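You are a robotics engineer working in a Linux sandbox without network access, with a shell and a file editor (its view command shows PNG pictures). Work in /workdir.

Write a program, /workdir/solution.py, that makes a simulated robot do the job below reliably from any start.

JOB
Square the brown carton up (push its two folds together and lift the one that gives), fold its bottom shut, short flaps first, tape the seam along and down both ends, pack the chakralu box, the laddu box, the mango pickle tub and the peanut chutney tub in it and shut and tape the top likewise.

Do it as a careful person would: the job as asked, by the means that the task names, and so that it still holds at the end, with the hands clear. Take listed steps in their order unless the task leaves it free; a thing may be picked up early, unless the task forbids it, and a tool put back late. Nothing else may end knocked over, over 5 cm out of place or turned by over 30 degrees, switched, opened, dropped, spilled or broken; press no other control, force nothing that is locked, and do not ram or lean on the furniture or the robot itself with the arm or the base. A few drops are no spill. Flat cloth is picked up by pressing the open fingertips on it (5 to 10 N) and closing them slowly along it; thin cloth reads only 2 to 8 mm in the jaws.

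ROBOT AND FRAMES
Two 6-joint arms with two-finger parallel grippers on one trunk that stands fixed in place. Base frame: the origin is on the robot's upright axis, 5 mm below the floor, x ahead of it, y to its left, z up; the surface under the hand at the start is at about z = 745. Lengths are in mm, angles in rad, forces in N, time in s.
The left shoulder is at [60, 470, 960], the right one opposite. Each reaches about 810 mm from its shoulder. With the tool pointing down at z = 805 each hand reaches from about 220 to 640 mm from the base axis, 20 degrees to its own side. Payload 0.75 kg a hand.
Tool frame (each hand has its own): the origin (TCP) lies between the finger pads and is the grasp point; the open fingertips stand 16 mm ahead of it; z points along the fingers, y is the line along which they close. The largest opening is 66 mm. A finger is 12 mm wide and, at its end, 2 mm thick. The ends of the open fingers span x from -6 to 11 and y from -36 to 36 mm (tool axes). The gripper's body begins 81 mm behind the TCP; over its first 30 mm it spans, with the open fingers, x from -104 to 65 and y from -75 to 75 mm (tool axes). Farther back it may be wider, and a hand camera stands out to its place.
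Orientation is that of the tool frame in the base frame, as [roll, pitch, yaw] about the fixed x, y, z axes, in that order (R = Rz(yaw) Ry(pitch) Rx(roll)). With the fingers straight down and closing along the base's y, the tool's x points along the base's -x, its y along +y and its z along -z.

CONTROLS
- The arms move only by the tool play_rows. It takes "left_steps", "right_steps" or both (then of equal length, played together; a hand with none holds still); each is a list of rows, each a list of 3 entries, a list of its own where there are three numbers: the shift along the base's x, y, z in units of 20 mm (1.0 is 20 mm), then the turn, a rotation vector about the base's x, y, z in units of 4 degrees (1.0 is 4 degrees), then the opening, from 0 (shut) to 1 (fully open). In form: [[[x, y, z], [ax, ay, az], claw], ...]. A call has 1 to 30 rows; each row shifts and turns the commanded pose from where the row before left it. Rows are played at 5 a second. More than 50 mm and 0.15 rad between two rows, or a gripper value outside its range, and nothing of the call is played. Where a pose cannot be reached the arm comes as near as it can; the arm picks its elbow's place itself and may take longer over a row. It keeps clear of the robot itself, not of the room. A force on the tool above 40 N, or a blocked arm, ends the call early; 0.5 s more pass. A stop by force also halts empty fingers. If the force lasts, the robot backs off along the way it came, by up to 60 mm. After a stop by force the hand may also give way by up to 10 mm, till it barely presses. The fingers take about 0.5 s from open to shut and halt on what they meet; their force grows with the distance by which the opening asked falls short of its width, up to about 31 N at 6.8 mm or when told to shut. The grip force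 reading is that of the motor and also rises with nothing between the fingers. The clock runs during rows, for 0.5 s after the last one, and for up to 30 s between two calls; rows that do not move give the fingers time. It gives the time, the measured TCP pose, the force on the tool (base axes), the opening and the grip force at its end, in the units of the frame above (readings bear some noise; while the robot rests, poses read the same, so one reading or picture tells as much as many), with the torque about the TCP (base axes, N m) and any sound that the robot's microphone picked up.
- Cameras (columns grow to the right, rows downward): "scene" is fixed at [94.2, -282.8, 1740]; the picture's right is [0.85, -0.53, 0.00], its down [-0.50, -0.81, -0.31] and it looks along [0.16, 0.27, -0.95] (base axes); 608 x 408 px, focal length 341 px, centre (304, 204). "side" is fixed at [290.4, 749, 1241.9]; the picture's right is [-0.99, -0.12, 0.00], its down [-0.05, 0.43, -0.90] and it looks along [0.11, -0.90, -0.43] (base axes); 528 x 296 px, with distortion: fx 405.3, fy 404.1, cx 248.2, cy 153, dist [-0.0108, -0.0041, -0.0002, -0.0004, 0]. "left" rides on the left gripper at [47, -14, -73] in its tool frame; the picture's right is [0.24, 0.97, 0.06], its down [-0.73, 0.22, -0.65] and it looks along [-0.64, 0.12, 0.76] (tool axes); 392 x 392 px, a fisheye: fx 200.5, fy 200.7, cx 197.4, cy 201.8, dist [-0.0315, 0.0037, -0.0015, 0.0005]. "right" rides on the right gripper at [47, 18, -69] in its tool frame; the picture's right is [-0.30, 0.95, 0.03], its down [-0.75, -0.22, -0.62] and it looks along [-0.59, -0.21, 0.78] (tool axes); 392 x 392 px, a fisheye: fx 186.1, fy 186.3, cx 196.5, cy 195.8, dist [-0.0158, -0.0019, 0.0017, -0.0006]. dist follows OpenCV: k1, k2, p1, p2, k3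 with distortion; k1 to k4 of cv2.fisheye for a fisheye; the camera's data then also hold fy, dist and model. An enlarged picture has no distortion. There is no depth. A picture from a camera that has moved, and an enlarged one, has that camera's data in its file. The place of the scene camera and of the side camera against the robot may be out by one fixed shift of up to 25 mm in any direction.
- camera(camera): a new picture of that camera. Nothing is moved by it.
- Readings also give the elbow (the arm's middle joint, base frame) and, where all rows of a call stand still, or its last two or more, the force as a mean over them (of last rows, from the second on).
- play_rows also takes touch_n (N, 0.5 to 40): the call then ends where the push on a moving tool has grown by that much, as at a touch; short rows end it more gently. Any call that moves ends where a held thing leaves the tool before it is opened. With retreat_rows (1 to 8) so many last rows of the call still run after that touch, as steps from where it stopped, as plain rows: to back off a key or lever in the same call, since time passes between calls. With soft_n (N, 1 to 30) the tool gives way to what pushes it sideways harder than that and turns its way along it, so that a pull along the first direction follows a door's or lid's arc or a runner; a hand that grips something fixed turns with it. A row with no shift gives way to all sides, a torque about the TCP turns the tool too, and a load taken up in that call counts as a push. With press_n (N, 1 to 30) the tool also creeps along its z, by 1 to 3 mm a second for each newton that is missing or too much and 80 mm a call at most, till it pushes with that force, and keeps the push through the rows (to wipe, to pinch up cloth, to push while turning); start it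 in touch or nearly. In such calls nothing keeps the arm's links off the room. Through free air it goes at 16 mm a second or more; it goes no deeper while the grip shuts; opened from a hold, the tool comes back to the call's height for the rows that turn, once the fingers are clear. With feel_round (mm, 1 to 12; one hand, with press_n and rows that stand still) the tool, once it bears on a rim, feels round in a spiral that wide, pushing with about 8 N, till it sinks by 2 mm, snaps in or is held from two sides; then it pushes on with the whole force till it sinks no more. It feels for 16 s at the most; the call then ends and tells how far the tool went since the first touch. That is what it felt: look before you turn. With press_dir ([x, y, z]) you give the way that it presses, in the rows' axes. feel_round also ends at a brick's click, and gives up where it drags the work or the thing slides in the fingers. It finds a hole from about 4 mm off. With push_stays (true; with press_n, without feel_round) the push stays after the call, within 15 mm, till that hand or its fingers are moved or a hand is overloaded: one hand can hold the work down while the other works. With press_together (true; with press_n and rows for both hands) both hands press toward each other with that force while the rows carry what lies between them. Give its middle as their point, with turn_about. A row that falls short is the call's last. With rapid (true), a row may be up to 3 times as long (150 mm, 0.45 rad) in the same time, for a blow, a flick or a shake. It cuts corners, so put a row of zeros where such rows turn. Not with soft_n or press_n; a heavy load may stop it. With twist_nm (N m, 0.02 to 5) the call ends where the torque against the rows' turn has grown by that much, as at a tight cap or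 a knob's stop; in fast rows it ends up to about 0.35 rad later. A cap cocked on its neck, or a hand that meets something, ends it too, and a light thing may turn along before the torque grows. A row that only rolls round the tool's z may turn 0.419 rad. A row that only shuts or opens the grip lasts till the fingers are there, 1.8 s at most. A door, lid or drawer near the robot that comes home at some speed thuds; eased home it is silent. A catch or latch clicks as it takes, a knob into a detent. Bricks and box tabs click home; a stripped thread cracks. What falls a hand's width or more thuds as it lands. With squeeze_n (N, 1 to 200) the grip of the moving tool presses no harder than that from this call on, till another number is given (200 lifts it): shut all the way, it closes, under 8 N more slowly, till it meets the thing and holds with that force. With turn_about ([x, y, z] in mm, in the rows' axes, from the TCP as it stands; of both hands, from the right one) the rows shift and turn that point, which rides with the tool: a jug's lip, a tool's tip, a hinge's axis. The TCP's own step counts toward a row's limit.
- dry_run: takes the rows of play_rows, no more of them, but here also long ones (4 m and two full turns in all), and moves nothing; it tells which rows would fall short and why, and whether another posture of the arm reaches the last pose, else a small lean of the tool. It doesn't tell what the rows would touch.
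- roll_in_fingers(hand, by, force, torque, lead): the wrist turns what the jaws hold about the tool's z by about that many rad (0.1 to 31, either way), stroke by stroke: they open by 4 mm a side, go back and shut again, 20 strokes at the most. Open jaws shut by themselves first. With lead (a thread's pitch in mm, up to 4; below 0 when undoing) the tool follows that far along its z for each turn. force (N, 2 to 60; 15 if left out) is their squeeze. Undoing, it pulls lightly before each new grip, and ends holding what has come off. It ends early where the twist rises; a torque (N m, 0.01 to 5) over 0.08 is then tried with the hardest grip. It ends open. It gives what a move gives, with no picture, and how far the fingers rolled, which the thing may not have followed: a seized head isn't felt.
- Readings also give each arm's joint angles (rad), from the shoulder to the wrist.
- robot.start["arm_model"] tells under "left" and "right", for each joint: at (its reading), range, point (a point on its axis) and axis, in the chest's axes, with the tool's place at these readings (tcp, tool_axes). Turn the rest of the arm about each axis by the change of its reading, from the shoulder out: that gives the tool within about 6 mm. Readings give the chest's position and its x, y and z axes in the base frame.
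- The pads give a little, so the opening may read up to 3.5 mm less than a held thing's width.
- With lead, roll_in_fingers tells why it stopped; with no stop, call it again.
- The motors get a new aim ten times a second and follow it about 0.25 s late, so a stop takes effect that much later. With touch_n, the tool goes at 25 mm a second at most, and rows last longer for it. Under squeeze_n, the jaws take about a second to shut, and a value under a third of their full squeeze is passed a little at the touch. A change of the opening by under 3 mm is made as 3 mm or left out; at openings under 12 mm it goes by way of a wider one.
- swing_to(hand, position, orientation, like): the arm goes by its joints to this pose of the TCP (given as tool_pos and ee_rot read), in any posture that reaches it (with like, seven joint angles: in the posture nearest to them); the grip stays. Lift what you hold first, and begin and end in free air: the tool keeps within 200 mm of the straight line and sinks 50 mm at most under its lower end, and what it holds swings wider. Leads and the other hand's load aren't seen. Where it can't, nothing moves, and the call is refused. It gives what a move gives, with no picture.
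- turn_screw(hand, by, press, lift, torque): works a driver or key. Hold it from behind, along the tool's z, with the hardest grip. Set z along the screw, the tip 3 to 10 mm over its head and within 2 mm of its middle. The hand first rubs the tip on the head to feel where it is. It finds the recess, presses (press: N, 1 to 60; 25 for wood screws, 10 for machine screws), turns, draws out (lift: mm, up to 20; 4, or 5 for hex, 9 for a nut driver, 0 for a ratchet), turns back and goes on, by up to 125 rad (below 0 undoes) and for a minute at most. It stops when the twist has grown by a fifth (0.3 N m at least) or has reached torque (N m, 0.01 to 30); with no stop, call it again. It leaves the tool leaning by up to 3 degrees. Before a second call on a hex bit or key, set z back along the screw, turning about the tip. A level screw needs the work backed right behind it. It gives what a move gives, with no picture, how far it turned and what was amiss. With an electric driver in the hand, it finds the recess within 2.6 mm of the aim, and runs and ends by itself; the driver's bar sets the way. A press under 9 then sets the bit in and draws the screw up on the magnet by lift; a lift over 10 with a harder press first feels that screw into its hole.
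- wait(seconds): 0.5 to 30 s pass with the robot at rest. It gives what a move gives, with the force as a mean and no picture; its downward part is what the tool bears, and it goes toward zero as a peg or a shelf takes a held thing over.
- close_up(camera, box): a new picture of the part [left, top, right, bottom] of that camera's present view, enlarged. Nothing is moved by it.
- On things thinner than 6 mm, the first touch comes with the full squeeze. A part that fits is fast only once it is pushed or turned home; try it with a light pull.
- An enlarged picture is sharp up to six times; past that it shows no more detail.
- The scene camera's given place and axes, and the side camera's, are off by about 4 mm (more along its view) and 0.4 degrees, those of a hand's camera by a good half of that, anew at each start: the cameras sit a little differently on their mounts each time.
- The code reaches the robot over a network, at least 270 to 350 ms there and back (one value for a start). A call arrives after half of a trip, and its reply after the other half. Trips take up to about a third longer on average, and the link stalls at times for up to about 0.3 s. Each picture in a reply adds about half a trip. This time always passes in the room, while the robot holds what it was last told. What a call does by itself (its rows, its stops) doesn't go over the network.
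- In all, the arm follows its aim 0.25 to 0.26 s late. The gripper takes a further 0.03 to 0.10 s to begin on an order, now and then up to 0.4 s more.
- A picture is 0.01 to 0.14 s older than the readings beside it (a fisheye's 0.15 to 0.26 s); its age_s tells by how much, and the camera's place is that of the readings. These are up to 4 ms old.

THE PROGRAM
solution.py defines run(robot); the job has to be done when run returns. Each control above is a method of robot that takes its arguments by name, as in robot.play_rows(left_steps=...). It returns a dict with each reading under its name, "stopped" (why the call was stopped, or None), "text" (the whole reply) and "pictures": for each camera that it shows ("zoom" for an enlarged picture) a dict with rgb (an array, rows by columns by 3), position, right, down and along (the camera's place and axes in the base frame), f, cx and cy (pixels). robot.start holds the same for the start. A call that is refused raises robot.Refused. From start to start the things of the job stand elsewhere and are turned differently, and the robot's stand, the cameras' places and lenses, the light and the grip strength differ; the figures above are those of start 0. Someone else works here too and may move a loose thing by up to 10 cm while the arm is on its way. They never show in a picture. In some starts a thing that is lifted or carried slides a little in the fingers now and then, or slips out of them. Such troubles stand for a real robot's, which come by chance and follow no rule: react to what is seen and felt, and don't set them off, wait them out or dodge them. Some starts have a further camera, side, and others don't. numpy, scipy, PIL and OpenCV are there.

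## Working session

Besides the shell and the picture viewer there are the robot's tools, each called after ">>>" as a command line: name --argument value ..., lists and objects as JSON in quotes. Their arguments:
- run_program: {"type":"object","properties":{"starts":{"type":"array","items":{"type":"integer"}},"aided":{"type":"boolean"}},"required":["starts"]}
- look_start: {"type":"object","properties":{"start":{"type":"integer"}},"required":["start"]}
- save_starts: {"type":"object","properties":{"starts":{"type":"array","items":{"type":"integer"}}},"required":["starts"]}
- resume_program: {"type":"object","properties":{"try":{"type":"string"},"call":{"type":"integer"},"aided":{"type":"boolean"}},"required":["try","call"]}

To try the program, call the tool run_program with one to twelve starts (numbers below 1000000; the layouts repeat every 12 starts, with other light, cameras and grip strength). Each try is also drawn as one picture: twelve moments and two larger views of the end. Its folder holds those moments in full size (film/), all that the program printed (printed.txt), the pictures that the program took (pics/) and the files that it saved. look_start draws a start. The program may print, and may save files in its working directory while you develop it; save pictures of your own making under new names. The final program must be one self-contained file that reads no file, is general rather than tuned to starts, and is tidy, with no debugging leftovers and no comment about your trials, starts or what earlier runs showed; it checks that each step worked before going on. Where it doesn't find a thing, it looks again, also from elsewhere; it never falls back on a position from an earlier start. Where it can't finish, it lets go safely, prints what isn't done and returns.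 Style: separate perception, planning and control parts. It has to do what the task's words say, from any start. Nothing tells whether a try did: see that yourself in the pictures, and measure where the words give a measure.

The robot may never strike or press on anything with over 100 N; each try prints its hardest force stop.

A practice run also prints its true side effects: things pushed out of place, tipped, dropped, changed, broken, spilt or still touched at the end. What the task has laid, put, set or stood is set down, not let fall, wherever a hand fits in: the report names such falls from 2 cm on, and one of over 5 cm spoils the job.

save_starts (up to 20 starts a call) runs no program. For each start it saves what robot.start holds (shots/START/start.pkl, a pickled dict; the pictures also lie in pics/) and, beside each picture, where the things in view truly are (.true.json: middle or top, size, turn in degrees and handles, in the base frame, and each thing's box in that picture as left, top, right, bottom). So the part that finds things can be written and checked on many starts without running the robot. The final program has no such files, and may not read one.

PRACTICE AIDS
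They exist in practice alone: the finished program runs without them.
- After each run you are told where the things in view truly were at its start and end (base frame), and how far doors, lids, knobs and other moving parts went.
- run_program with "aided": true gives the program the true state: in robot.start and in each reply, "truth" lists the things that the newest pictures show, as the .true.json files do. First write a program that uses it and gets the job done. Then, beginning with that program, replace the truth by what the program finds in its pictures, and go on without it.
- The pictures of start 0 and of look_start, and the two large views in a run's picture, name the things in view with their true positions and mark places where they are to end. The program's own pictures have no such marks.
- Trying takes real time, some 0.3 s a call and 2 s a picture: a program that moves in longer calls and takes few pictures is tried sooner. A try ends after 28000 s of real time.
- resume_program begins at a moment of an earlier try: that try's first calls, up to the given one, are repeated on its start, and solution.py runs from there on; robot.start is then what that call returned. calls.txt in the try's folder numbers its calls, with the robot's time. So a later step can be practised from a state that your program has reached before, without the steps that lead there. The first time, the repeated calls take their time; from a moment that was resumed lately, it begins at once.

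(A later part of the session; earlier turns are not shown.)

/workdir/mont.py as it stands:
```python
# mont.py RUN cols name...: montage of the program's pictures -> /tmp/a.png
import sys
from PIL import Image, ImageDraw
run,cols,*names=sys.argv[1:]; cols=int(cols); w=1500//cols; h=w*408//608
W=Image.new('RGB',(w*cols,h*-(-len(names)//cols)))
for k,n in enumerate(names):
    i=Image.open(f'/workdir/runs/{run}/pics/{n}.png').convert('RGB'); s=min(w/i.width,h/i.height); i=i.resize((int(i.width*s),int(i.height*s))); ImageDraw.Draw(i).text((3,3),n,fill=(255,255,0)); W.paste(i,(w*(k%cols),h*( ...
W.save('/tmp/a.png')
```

View /tmp/a.png

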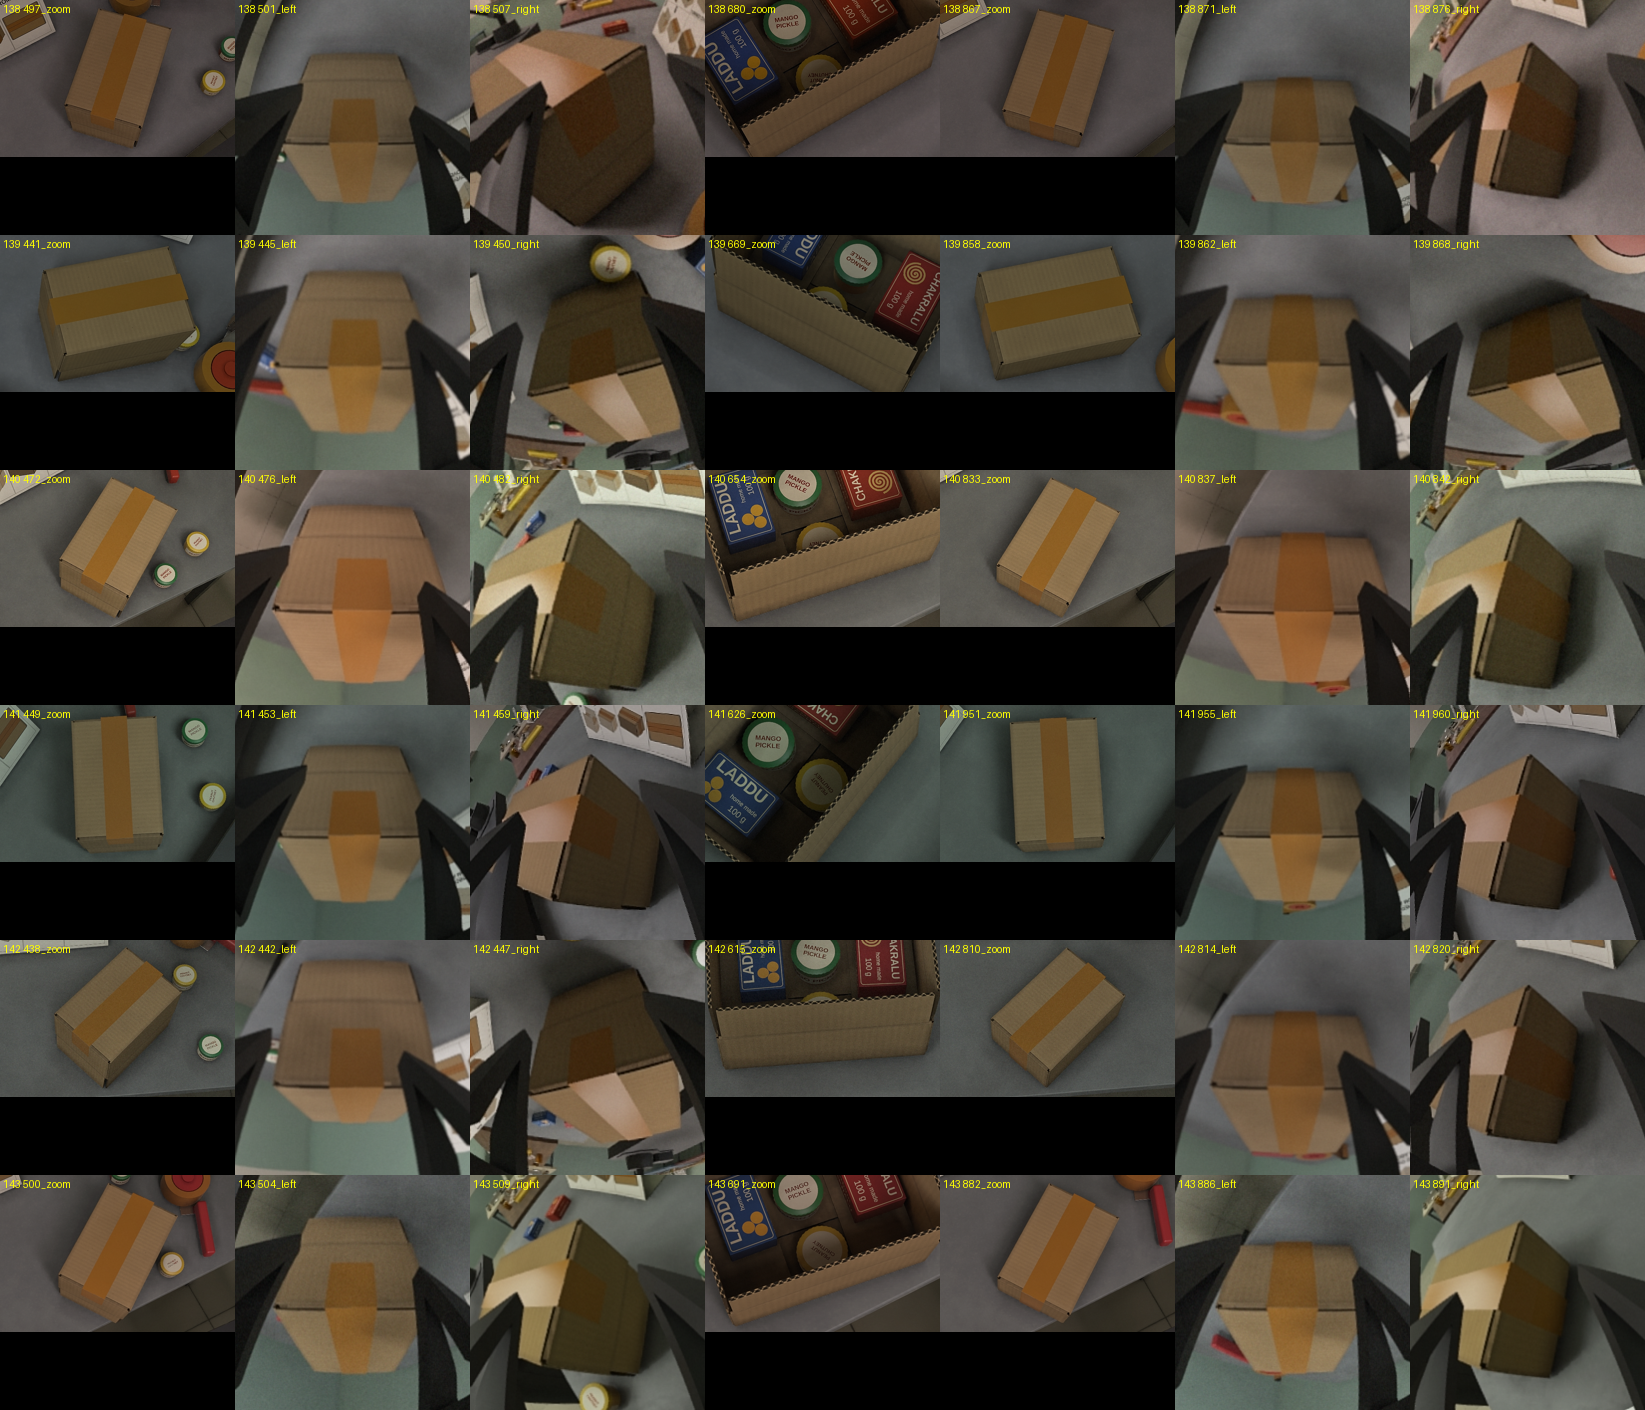

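View /workdir/runs/110_start141/film.png

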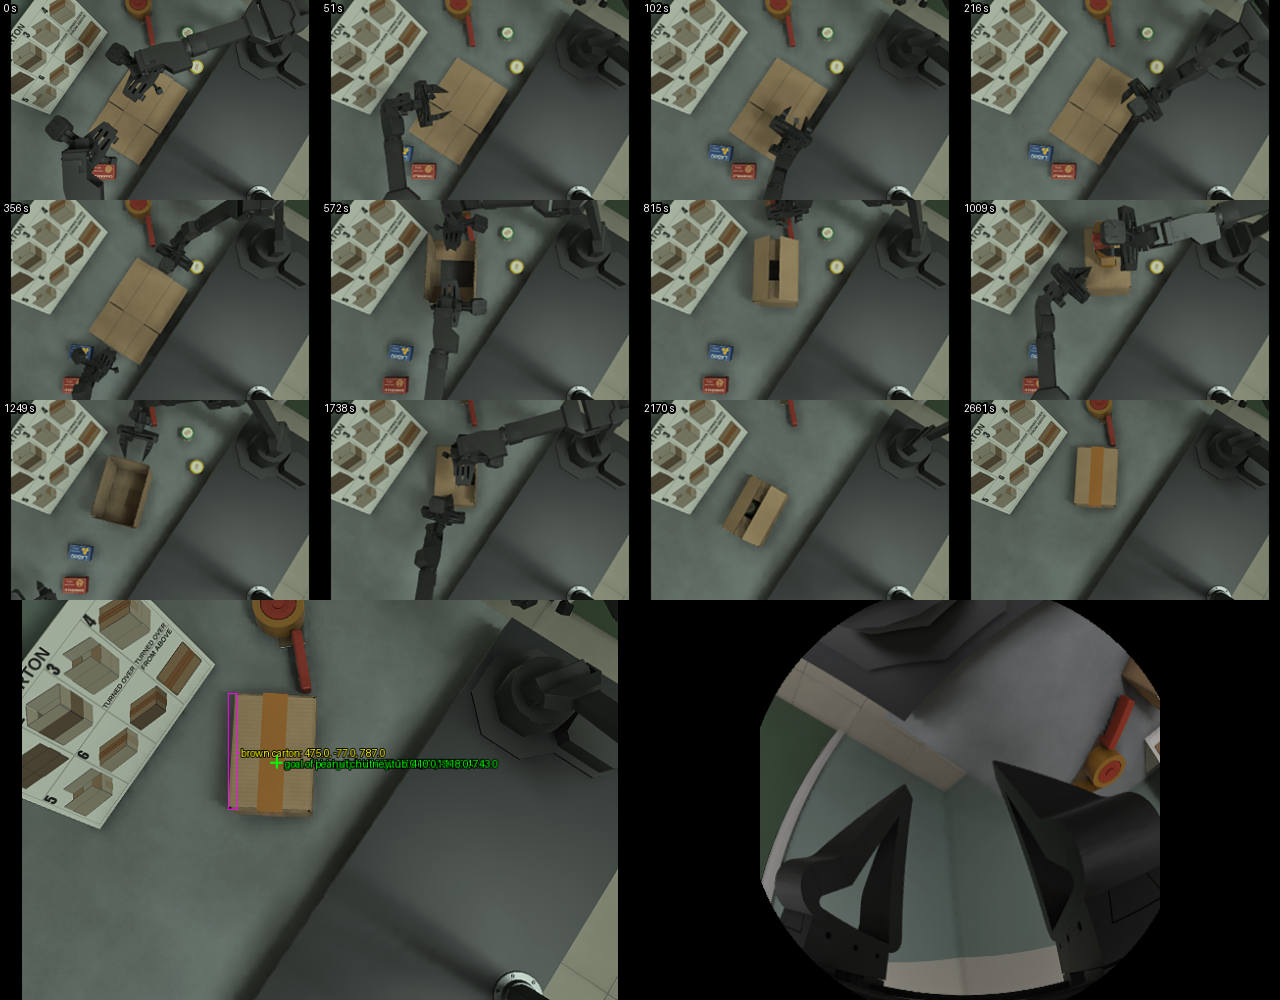

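```bash
cd /workdir && cmp solution.py old/solution_110.py && echo same && python3 ver.py 110 132 133 134 135 136 137 && ls runs | tail -15
```

```text
same
132 2 ['458_zoom', '462_left', '467_right', '633_zoom', '841_zoom', '845_left', '850_right']
133 2 ['477_zoom', '481_left', '487_right', '652_zoom', '842_zoom', '846_left', '853_right']
134 2 ['450_zoom', '454_left', '460_right', '642_zoom', '839_zoom', '843_left', '849_right']
135 2 ['440_zoom', '444_left', '449_right', '698_zoom', '888_zoom', '892_left', '897_right']
136 2 ['469_zoom', '474_left', '479_right', '690_zoom', '870_zoom', '875_left', '880_right']
137 2 ['504_zoom', '508_left', '514_right', '706_zoom', '888_zoom', '892_left', '897_right']
108_start130
108_start131
109_start96
110_start132
110_start133
110_start134
110_start135
110_start136
110_start137
110_start138
110_start139
110_start140
110_start141
110_start142
110_start143
```

View /tmp/a.png

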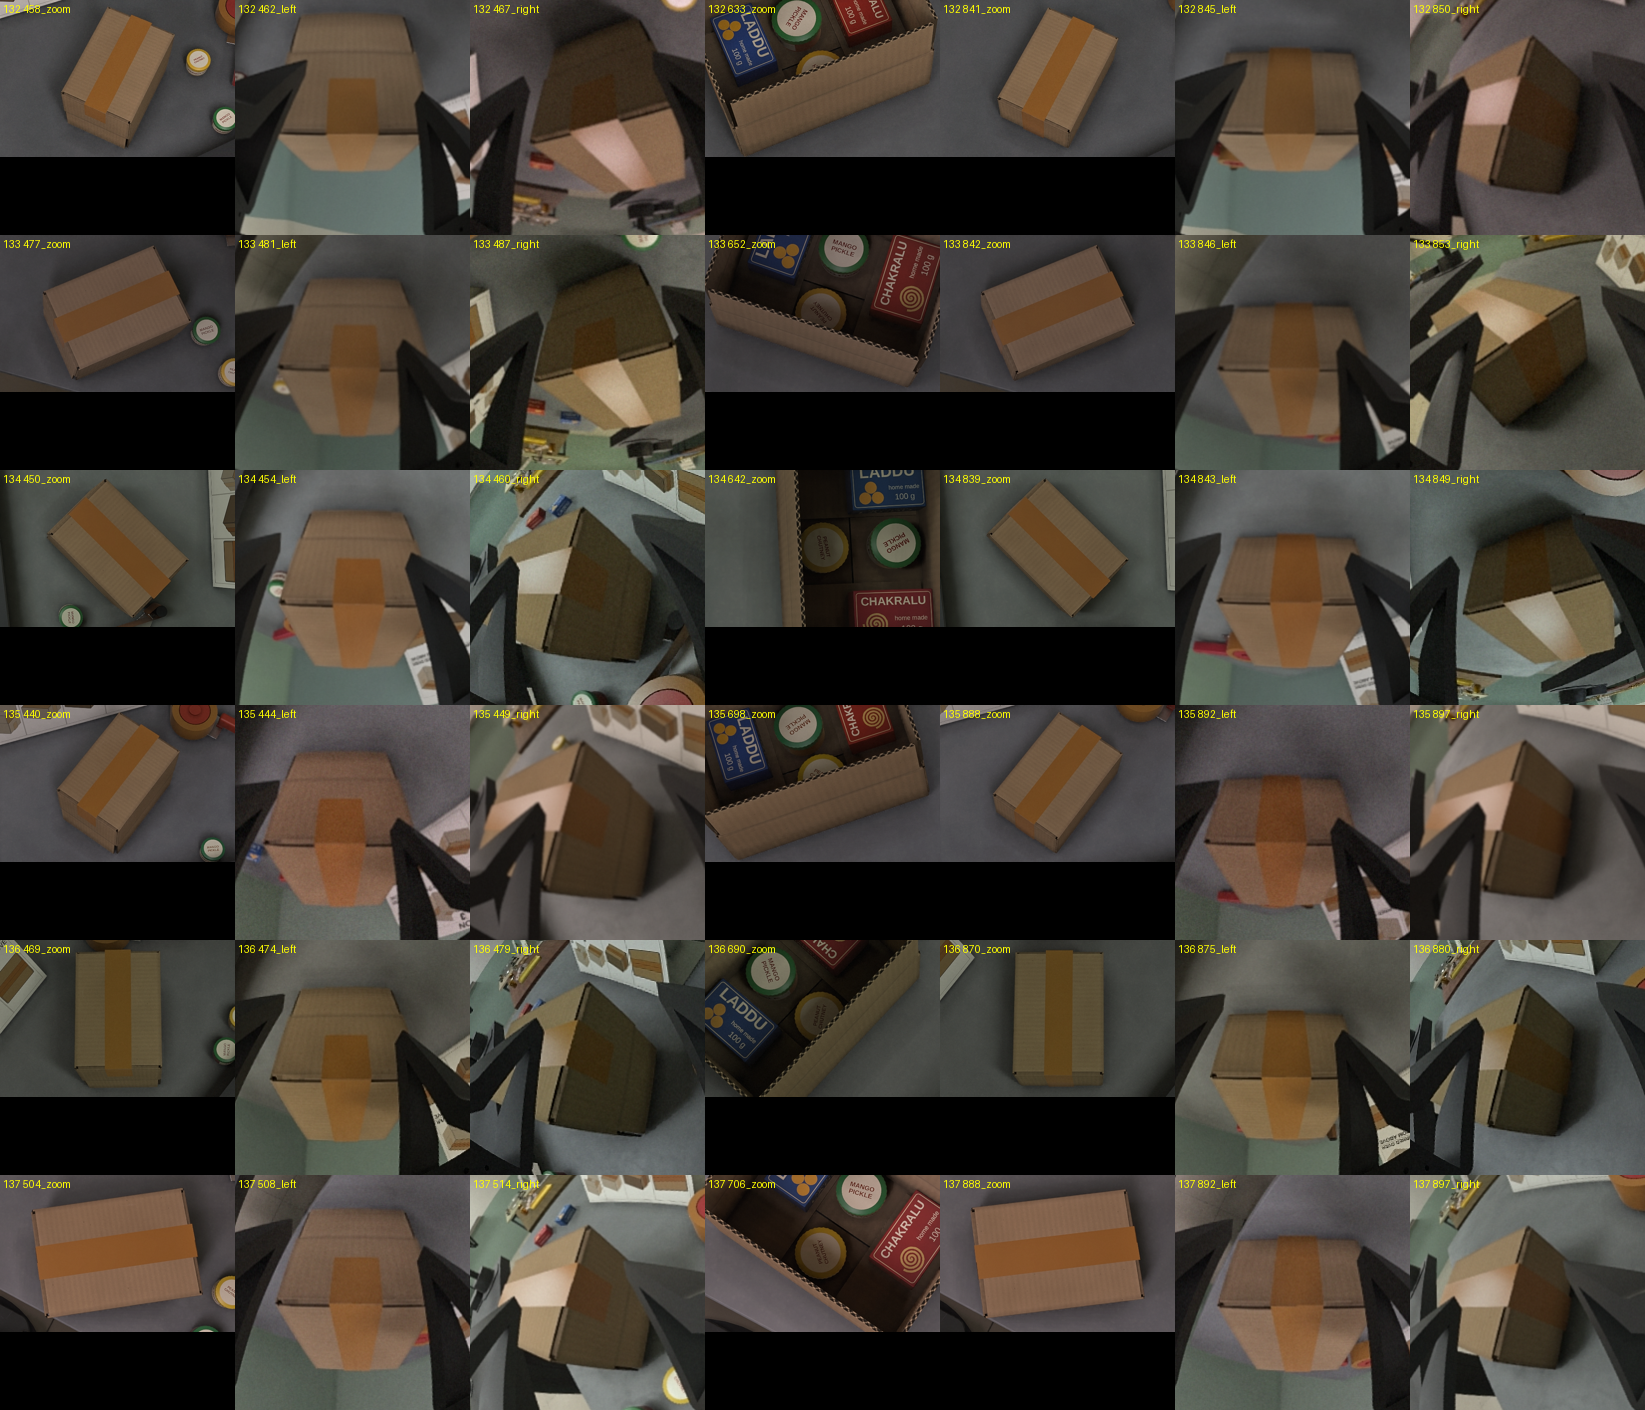

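```bash
cd /workdir && cat runs/110_start141/printed.txt && cat runs/110_start136/printed.txt && cat runs/110_start132/printed.txt && python3 mont.py 110_start141 5 742_right 750_right 850_right 879_right 989_right; grep -nE "open\(|pickle\.|imwrite|\.save\(|truth|TODO|debug|start [0-9]|run [0-9]" solution.py; wc -l solution.py s/*.py; python3 -m pyflakes solution.py 2>&1 | head; grep -n "print(" solution.py; grep -n "^import\|^from" solution.py
```

```text
Trying to tape the top: there is no free place.
Trying to tape the top: the tape gun was not seen under the hand.
Trying to tape the top: the tape gun was not seen under the hand.
Trying to tape the top: the tape gun was not seen under the hand.
Trying to tape the top: the tape gun was not seen under the hand.
Trying to put the tape gun back: the right hand has no room or reach for shifting.
Trying to put the tape gun back: the tape gun was not seen under the hand.
The carton is packed and taped.
Trying to pack the chakralu box: stopped in row 8 (left hand): the held thing left the tool; the commanded pose is now the measured one.
The carton is packed and taped.
Trying to tape the top: an arm did not get where it was sent.
The carton is packed and taped.
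  2077 solution.py
   183 s/a_geo.py
   290 s/b_models.py
   196 s/c_vision.py
   120 s/d_eyes.py
   236 s/e_room.py
   215 s/f_strokes.py
   200 s/g_control.py
   623 s/h_job.py
   156 s/z_dev.py
  4296 total
python3.13: No module named pyflakes
1805:        print('Not done: ' + '; '.join(step[0] for step in self.todo) + '.' if self.todo else 'The carton is packed and taped.')
1816:                print(f'Trying to {title}: {error}.')
6:import collections
7:import contextlib
8:import copy
9:import itertools
10:import math
12:import cv2
13:import numpy as np
14:from scipy.optimize import least_squares
15:from scipy.spatial.transform import Rotation
```

View /tmp/a.png

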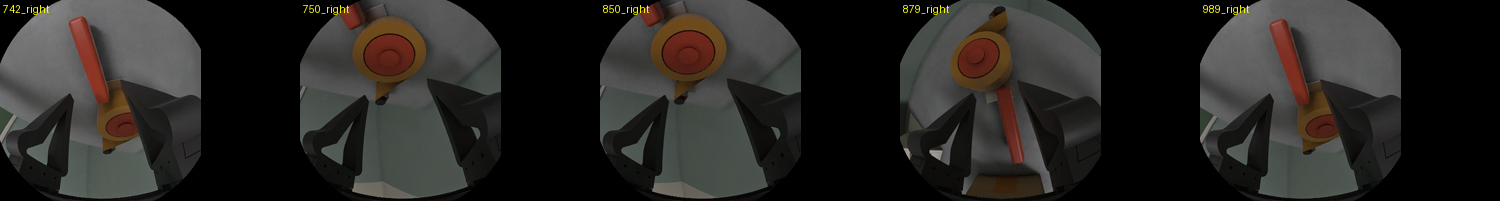

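```bash
cd /workdir && cat s/d_eyes.py && cat s/c_vision.py
```

```text
class Eyes:
    """Takes pictures, and keeps the room's things where these show them."""
    TILES = [vec(x, y, TABLE) for y in (-400, 0, 400) for x in (640, 330)]

    def __init__(self, robot, room):
        self.robot, self.room, self.offsets = robot, room, np.zeros(6)
        views = {camera: View(picture) for camera, picture in robot.start['pictures'].items() if camera != 'side'}
        table = np.array([(x, y, TABLE) for x in range(320, 640, 15) for y in range(-500, 450, 15)])
        self.scene, self.greys = views['scene'], {camera: view.grey(table) for camera, view in views.items()}

    def arms(self, laden=True):
        return np.vstack([hand.arm.balls(hand.joints, hand.width, hand.held.balls() + (0, 0, 0, 14) if laden and hand.held else ())[0]
                          for hand in self.room.hands])

    def overhead(self, points, margin):
        """An enlarged view of the scene camera that takes in the points and so many mm round them."""
        scene = nudged(self.scene, self.offsets)
        pixels, margins = scene.project(points), margin * scene.focal / scene.local(points)[:, 2:]
        low = np.clip((pixels - margins).min(0), 0, scene.size - 40)
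        box = np.r_[low, np.clip((pixels + margins).max(0), low + 40, scene.size)].round().astype(int).tolist()
        view = View(self.robot.close_up(camera='scene', box=box)['pictures']['zoom'], self.greys['scene'])
        return nudged(view, self.offsets).but(balls=self.arms())

    def around(self, things, margin=20):
        return self.overhead(np.vstack([thing.rim() for thing in things]), margin)

    def from_hand(self, hand):
        view, camera = View(self.robot.camera(camera=hand.name)['pictures'][hand.name], self.greys[hand.name]), hand.calibration.camera(hand.joints)
        return view.but(origin=camera.origin, axes=camera.axes, balls=self.arms())

    def screened(self, view, name):
        return view.but(screens=list(self.room.solids(name, 'table').values()))

    def locate(self, name, tries, reach, span, sure=0.55):
        """Seeks a thing so far from, and so much turned against, the guess of each (view, guess).
        Tells whether it was found, with so large a share of its outline."""
        best, surest = None, sure
        for view, guess in ((view, shaded) for view, guess in tries for shaded in guess.shadings()):
            view = self.screened(view, name)
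            guess = search(view, guess.turnings(span), reach)
            values, ((found, sought),) = fit(lambda values: (guess.varied(values), [view]), guess.spread)
            thing = guess.varied(values)
            if found / (sought + 10) > surest and thing.is_told_by(view.edges(thing, thing.shape().marks(thing.grain), 2).marks):
                best, surest = thing, found / (sought + 10)
        if best:
            self.room.things[name] = best
        return best is not None

    def find(self, name, *guesses):
        """Looks for a thing where it is guessed to be, then farther round."""
        for reach, span, sure in ((40, 12, 0.55), (150, 180, 0.78)):
            view = self.around(guesses, reach + 15)
            if self.locate(name, [(view, guess) for guess in guesses], reach, span, sure):
                return True
        return False

    def find_leaflet(self, table):
        """Looks for the leaflet behind the work. It matters only as something to keep clear of."""
        guess = Leaflet((690, 0, table), rot(UP, -90))
        self.locate('leaflet', [(self.overhead(vec(720, 0, 850)[None], 420), guess)], 280, 180, sure=0.35)

    def scan(self, name, guesses, tiles):
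        """Looks for a thing in each (middle, view) of the tiles."""
        tries = [(view, guess.moved((middle - guess.origin) * (1, 1, 0))) for middle, view in tiles for guess in guesses]
        return self.locate(name, tries, 260, 180)

    def tiles(self):
        return [(middle, self.overhead(middle[None], 300)) for middle in self.TILES]

    def moved_things(self):
        """The names of the things that no longer seem to be where they were."""
        things = {name: thing for name, thing in self.room.things.items() if not isinstance(thing, Leaflet)}
        view, names = self.around(things.values()), []
        for name, thing in things.items():
            sights = (self.screened(view, name).edges(shaded, thing.shape().marks(thing.grain), 2) for shaded in thing.shadings())
            if all(len(edges.marks) < 0.6 * (edges.sought - 12) for edges in sights):
                names.append(name)
        return names

    def flap_angles(self, flaps, expected):
        """For each of these flaps of the carton, the angle at which its free edges show best.
        As a flap's hinge can look just like its edge, an angle near the expected one is preferred."""
        carton, angles = self.room.things['carton'], range(-12, 101, 2)
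        view = self.around([carton], 40)
        light = np.log(cv2.GaussianBlur(view.rgb.sum(-1), (0, 0), 0.7) + 0.15)
        rough = np.clip(cv2.morphologyEx(light, cv2.MORPH_GRADIENT, np.ones((3, 3))) / 0.3, 0, 1)

        def shows(flap, angle):
            marks = [(flap, 0, u, 1, 0) for u in np.linspace(-1, 1, 31)] + [(flap, 1, u, r, 0) for u in (-1, 1) for r in np.linspace(-0.4, 0.9, 6)]
            shape = carton.folded(flap, angle).shape()
            points = shape.at(np.array(marks))
            seen = view.sees(points) & (shape.hit(view.origin, points - view.origin) > 0.991)
            return view.sample(rough, view.project(points)[None])[0, seen].sum() / (seen.sum() + 6)

        return [max(angles, key=lambda angle: shows(flap, angle) + 0.16 * (abs(angle - expected) <= 10)) for flap in flaps]

    def taped(self, view, places):
        """Whether the view shows tape at all these places of the carton's middle line: it is more orange than the card beside it."""
        points = self.room.things['carton'].point(np.array(places) + np.multiply.outer((-10, 10, -45, 45), Y)[:, None])
        red, _, blue = np.moveaxis(view.sample(cv2.blur(view.rgb, (5, 5)), view.project(points)), -1, 0) + 1e-3
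        orange = (red - blue) * red / blue
        seen = view.sees(points.reshape(-1, 3)).reshape(4, -1)
        if seen[:2].any(0).mean() < 0.6 or not seen[2:].any():
            raise Failed('the tape could not be seen')
        return bool((orange[:2][seen[:2]] > 1.5 * np.median(orange[2:][seen[2:]])).all())

    def held_gun(self, hand):
        """The gun as it now sits in the fingers, told in the tool's frame. Of seats that fit alike, the least pivoted is taken."""
        def seated(values):
            return nudged(BASE, values + (0, 0, 0, 0, pivot, 0)).outer(gun)

        tool, view, best, surest = hand.tool, self.from_hand(hand).but(balls=self.arms(laden=False)), None, 0.3
        for pivot, gun in itertools.product((0, 8, -8, 16, -16, 26, -26, 38, -38), hand.held.shadings()):
            values, ((found, sought),) = fit(lambda values: (tool.outer(seated(values)), [view]), (3, 1, 3, 0.5, 8, 1), (24, 12, 6, 3))
            sure = found / (sought + 1) - 0.004 * abs(pivot + values[4])
            if sure > surest:
                best, surest = seated(values), sure
        if best is None:
            raise Failed('the tape gun was not seen in the fingers')
        return best
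# ==================================================================== perception

class View(Frame):
    """A picture, with its camera's place and lens, and with what is known to stand in its way."""
    HUES = {'brown': (30, 26, 0.2), 'warm': (14, 30, 0.44), 'red': (2, 20, 0.35),
            'blue': (222, 30, 0.25), 'green': (135, 45, 0.25), 'yellow': (49, 14, 0.42)}

    def __init__(self, picture, grey=1.0):
        left, _, right = np.linalg.svd(np.column_stack([picture['right'], picture['down'], picture['along']]))
        super().__init__(picture['position'], left @ right)
        self.rgb = np.float32(picture['rgb'] / grey)
        self.size = vec(*self.rgb.shape[1::-1])
        self.focal, self.centre = vec(picture['f'], picture.get('fy', picture['f'])), vec(picture['cx'], picture['cy'])
        self.fisheye = np.r_[picture['dist'][::-1], 1.0] if picture.get('model') == 'fisheye' else None
        self.balls, self.screens, self.maps = np.zeros((0, 4)), [], {}

    def project(self, points):
        d = self.local(points)
        if self.fisheye is None:
            return d[..., :2] / np.maximum(d[..., 2:], 1e-3) * self.focal + self.centre
        angle = np.arctan2(np.hypot(d[..., :1], d[..., 1:2]), d[..., 2:])
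        return unit(d[..., :2]) * angle * np.polyval(self.fisheye, angle ** 2) * self.focal + self.centre

    @staticmethod
    def sample(image, pixels):
        """The image's values at rows of pixels."""
        parts = np.array_split(np.float32(pixels - 0.5), 1 + len(pixels) // 30000)
        return np.concatenate([cv2.remap(image, part, None, cv2.INTER_LINEAR, borderMode=cv2.BORDER_REPLICATE) for part in parts])

    def sees(self, points):
        """Which of the points lie in the picture with nothing before them."""
        pixels, rays = self.project(points), points - self.origin
        seen = ((pixels > 4) & (pixels < self.size - 4)).all(-1) & (unit(rays) @ self.axes[:, 2] > 0.55)
        centres = self.balls[:, :3] - self.origin
        along = np.clip(unit(rays) @ centres.T, 0, np.linalg.norm(rays, axis=-1, keepdims=True))
        off = (centres ** 2).sum(1) - along * (2 * unit(rays) @ centres.T - along)
        seen &= (off > (self.balls[:, 3] + 4) ** 2)[:, np.linalg.norm(centres, axis=1) > self.balls[:, 3] + 10].all(-1)
        for screen in self.screens:
            seen &= screen.hit(self.origin, rays) > 1
        return seen

    def grey(self, points):
        """The colour of the table: that of the bluer part of what is seen at these points."""
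        colours = self.sample(self.rgb, self.project(points[None, self.sees(points)]))[0] + 1
        warmth = colours[:, 0] / colours[:, 2]
        return np.median(colours[warmth <= np.percentile(warmth, 40)], axis=0)

    def likeness(self, thing):
        """How surely each pixel has the thing's colour, from 0 to 1."""
        key = colour, shade = thing.colour, thing.shade
        if key not in self.maps:
            hue, saturation, value = cv2.split(cv2.cvtColor(cv2.GaussianBlur(self.rgb, (0, 0), 0.8), cv2.COLOR_RGB2HSV))
            if colour == 'white':
                like = np.clip((value * (1 - saturation) - 1) / (0.5 * shade) - 0.6, 0, 1)
            else:
                middle, span, least = self.HUES[colour]
                strength = saturation * value / (value + 0.05) - least * shade
                like = np.clip((span - np.abs(wrap(hue - middle))) / 8 + 0.5, 0, 1) * np.clip(strength / 0.16 + 0.5, 0, 1)
            self.maps[key] = cv2.morphologyEx(np.float32(like), cv2.MORPH_CLOSE, np.ones((5, 5)))
        return self.maps[key]

    def outline(self, shape, marks):
        """Those of the marks that stand against the background, their places and the way out of the shape at each."""
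        number, axis = marks[:, :2].astype(int).T
        points = shape.at(marks)
        out = unit(np.cross(points - self.origin, shape.axes[number, :, axis]))
        out *= np.sign(((points - shape.centres[number]) * out).sum(1))[:, None]
        for gap in (0.1, 3, 8):
            free = np.isinf(shape.hit(self.origin, points + out * gap - self.origin))
            marks, points, out = marks[free], points[free], out[free]
        return marks, points, out

    def edges(self, thing, marks, radius):
        """Seeks the thing's outline within so many pixels of where it should be."""
        shape = thing.shape()
        marks, points, out = self.outline(shape, marks)
        seen = self.sees(points) & self.sees(points - 7 * out)
        marks, points, out = marks[seen], points[seen], out[seen]
        pixels = self.project(points)
        if not seen.any():
            return Edges(marks, pixels, pixels, 0)
        along = unit(self.project(points + shape.axes[marks[:, 0].astype(int), :, marks[:, 1].astype(int)]) - pixels)
        across = along[:, ::-1] * (-1, 1)
        across *= np.sign(((self.project(points + out) - pixels) * across).sum(1))[:, None]

        def profile(image, steps):
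            line = pixels[:, None] + across[:, None] * steps[:, None]
            return sum(self.sample(image, line + k * along[:, None]) for k in (-1, 0, 1)) / 3

        steps = np.arange(-radius - 3.0, radius + 3.1)
        like = profile(self.likeness(thing), steps)
        fall = sum(like[:, 3 - k:len(steps) - 3 - k] - like[:, 3 + k:len(steps) - 3 + k] for k in (1, 2, 3)) / 3
        pixels = pixels + across * steps[3 + fall.argmax(1), None]
        for _ in range(2):
            colours = profile(self.rgb, np.linspace(-3, 3, 13))
            tint = colours - colours.mean(-1, keepdims=True)
            tint -= tint[:, -2:].mean(1, keepdims=True)
            inside = tint[:, :2].mean(1, keepdims=True)
            share = np.clip((tint * inside).sum(-1) / ((inside ** 2).sum(-1) + 1e-6), 0, 1)
            pixels = pixels + across * np.clip((share.mean(1, keepdims=True) - 0.5) * 6.5, -1, 1)
        found = fall.max(1) > 0.35
        return Edges(marks[found], pixels[found], across[found], len(found))

    def misfit(self, shape, edges):
        """How many pixels the shape's outline lies outside each edge that was found for it."""
        return ((self.project(shape.at(edges.marks)) - edges.pixels) * edges.across).sum(1)


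Edges = collections.namedtuple('Edges', 'marks pixels across sought')


def search(view, guesses, reach):
    """Slides each of the guesses so far about the table, and gives the one with the most contrast along its outline."""
    like, grain = view.likeness(guesses[0]), guesses[0].grain
    count = int(reach / grain)
    grid = np.mgrid[-count:count + 1, -count:count + 1, :1].reshape(3, -1).T * grain
    grid = grid[np.linalg.norm(grid, axis=1) <= reach]
    for screen in view.screens:
        grid = grid[(screen.distance(guesses[0].origin + grid) > 10) | ~grid.any(1)]
    best = -1.0, None
    for guess in guesses:
        shape = guess.shape()
        _, points, out = view.outline(shape, shape.marks(2.5 * grain))
        inside, outside = points - 0.9 * grain * out, points + 0.9 * grain * out
        shifts = grid
        for stride, keep in ((1 + len(points) // 14, 400), (1, 1)):
            within, without = (view.sample(like, view.project(shifts[:, None] + ring[::stride])) for ring in (inside, outside))
            contrast = (within * (1.2 - without)).mean(1)
            shifts = shifts[np.argsort(-contrast)[:keep]]
        if contrast.max() > best[0]:
            best = contrast.max(), guess.moved(shifts[0])
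    return best[1]


def fit(build, spread, radii=(8, 4, 3)):
    """Finds the numbers for which build gives a thing and views of it that agree; spread is how large each may well be.
    Gives the numbers and, for each view, how many marks of the outline were found in their place and how many were sought."""
    spread, x = np.asarray(spread, float), np.zeros(len(spread))
    thing, views = build(x)
    marks = thing.shape().marks(thing.grain)
    for radius in radii:
        edges = [view.edges(thing, marks, radius) for view in views]

        def misfits(values):
            trial, seen_from = build(values * spread)
            shape = trial.shape()
            return [view.misfit(shape, found) for view, found in zip(seen_from, edges)]

        def residuals(values):
            misfit = np.concatenate(misfits(values)) * 5 / radius
            return np.r_[np.sign(misfit) * np.sqrt(np.log1p(misfit ** 2)), values]

        x = least_squares(residuals, x, method='lm', ftol=1e-4, max_nfev=12 * (len(x) + 1)).x
        thing, views = build(x * spread)
    return x * spread, np.array([((np.abs(misfit) < 2).sum(), found.sought) for misfit, found in zip(misfits(x), edges)])


class Calibration:
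    """How an arm and its camera truly stand against what is read: offsets of the joints, of the base and of the camera."""
    SPREAD = (0.4, 0.5, 0.5, 1.5, 1.5, 3.5) + (3, 3, 3, 0.25, 0.25) + (3, 3, 3, 0.25, 0.25, 0.25)

    def __init__(self, side, mount, values=(0,) * len(SPREAD)):
        self.mount, self.lens = mount, nudged(mount, values[11:])
        self.arm = Arm(side, values[:6], values[6:9], values[9:11])

    def camera(self, joints):
        return self.arm.tool(joints).outer(self.lens)


def nudged(frame, values):
    """The frame, shifted by the first three of the values and turned by the others."""
    return frame.but(origin=frame.origin + values[:3], axes=from_rotvec(np.radians(values[3:])) @ frame.axes)


def seen_from(view, camera):
    """A hand's view, with the camera and the fingers before it put elsewhere."""
    balls = np.column_stack([camera.point(view.local(view.balls[:, :3])), view.balls[:, 3]])
    return view.but(origin=camera.origin, axes=camera.axes, balls=balls)


def calibrate(carton, scene, shots):
    """From views of the flat carton: its place, the scene camera's offsets and each arm's calibration.
    The shots are a list of (joint readings, view) for each calibration that is to be made."""
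    spreads = [[15, 15, 15, 3], [15] * 3 + [0.4] * 3] + [Calibration.SPREAD] * len(shots)

    def unpack(x):
        place, offsets, *values = np.split(x, np.cumsum([len(spread) for spread in spreads[:-1]]))
        return carton.moved(place[:3], place[3]), offsets, [Calibration(old.arm.side, old.mount, own) for old, own in zip(shots, values)]

    def build(x):
        thing, offsets, arms = unpack(x)
        return thing, [nudged(scene, offsets)] + [seen_from(view, arm.camera(joints))
                                                  for arm, own in zip(arms, shots.values()) for joints, view in own]

    x, counts = fit(build, np.concatenate(spreads), radii=(35, 22, 12, 6, 3))
    return unpack(x), counts
```

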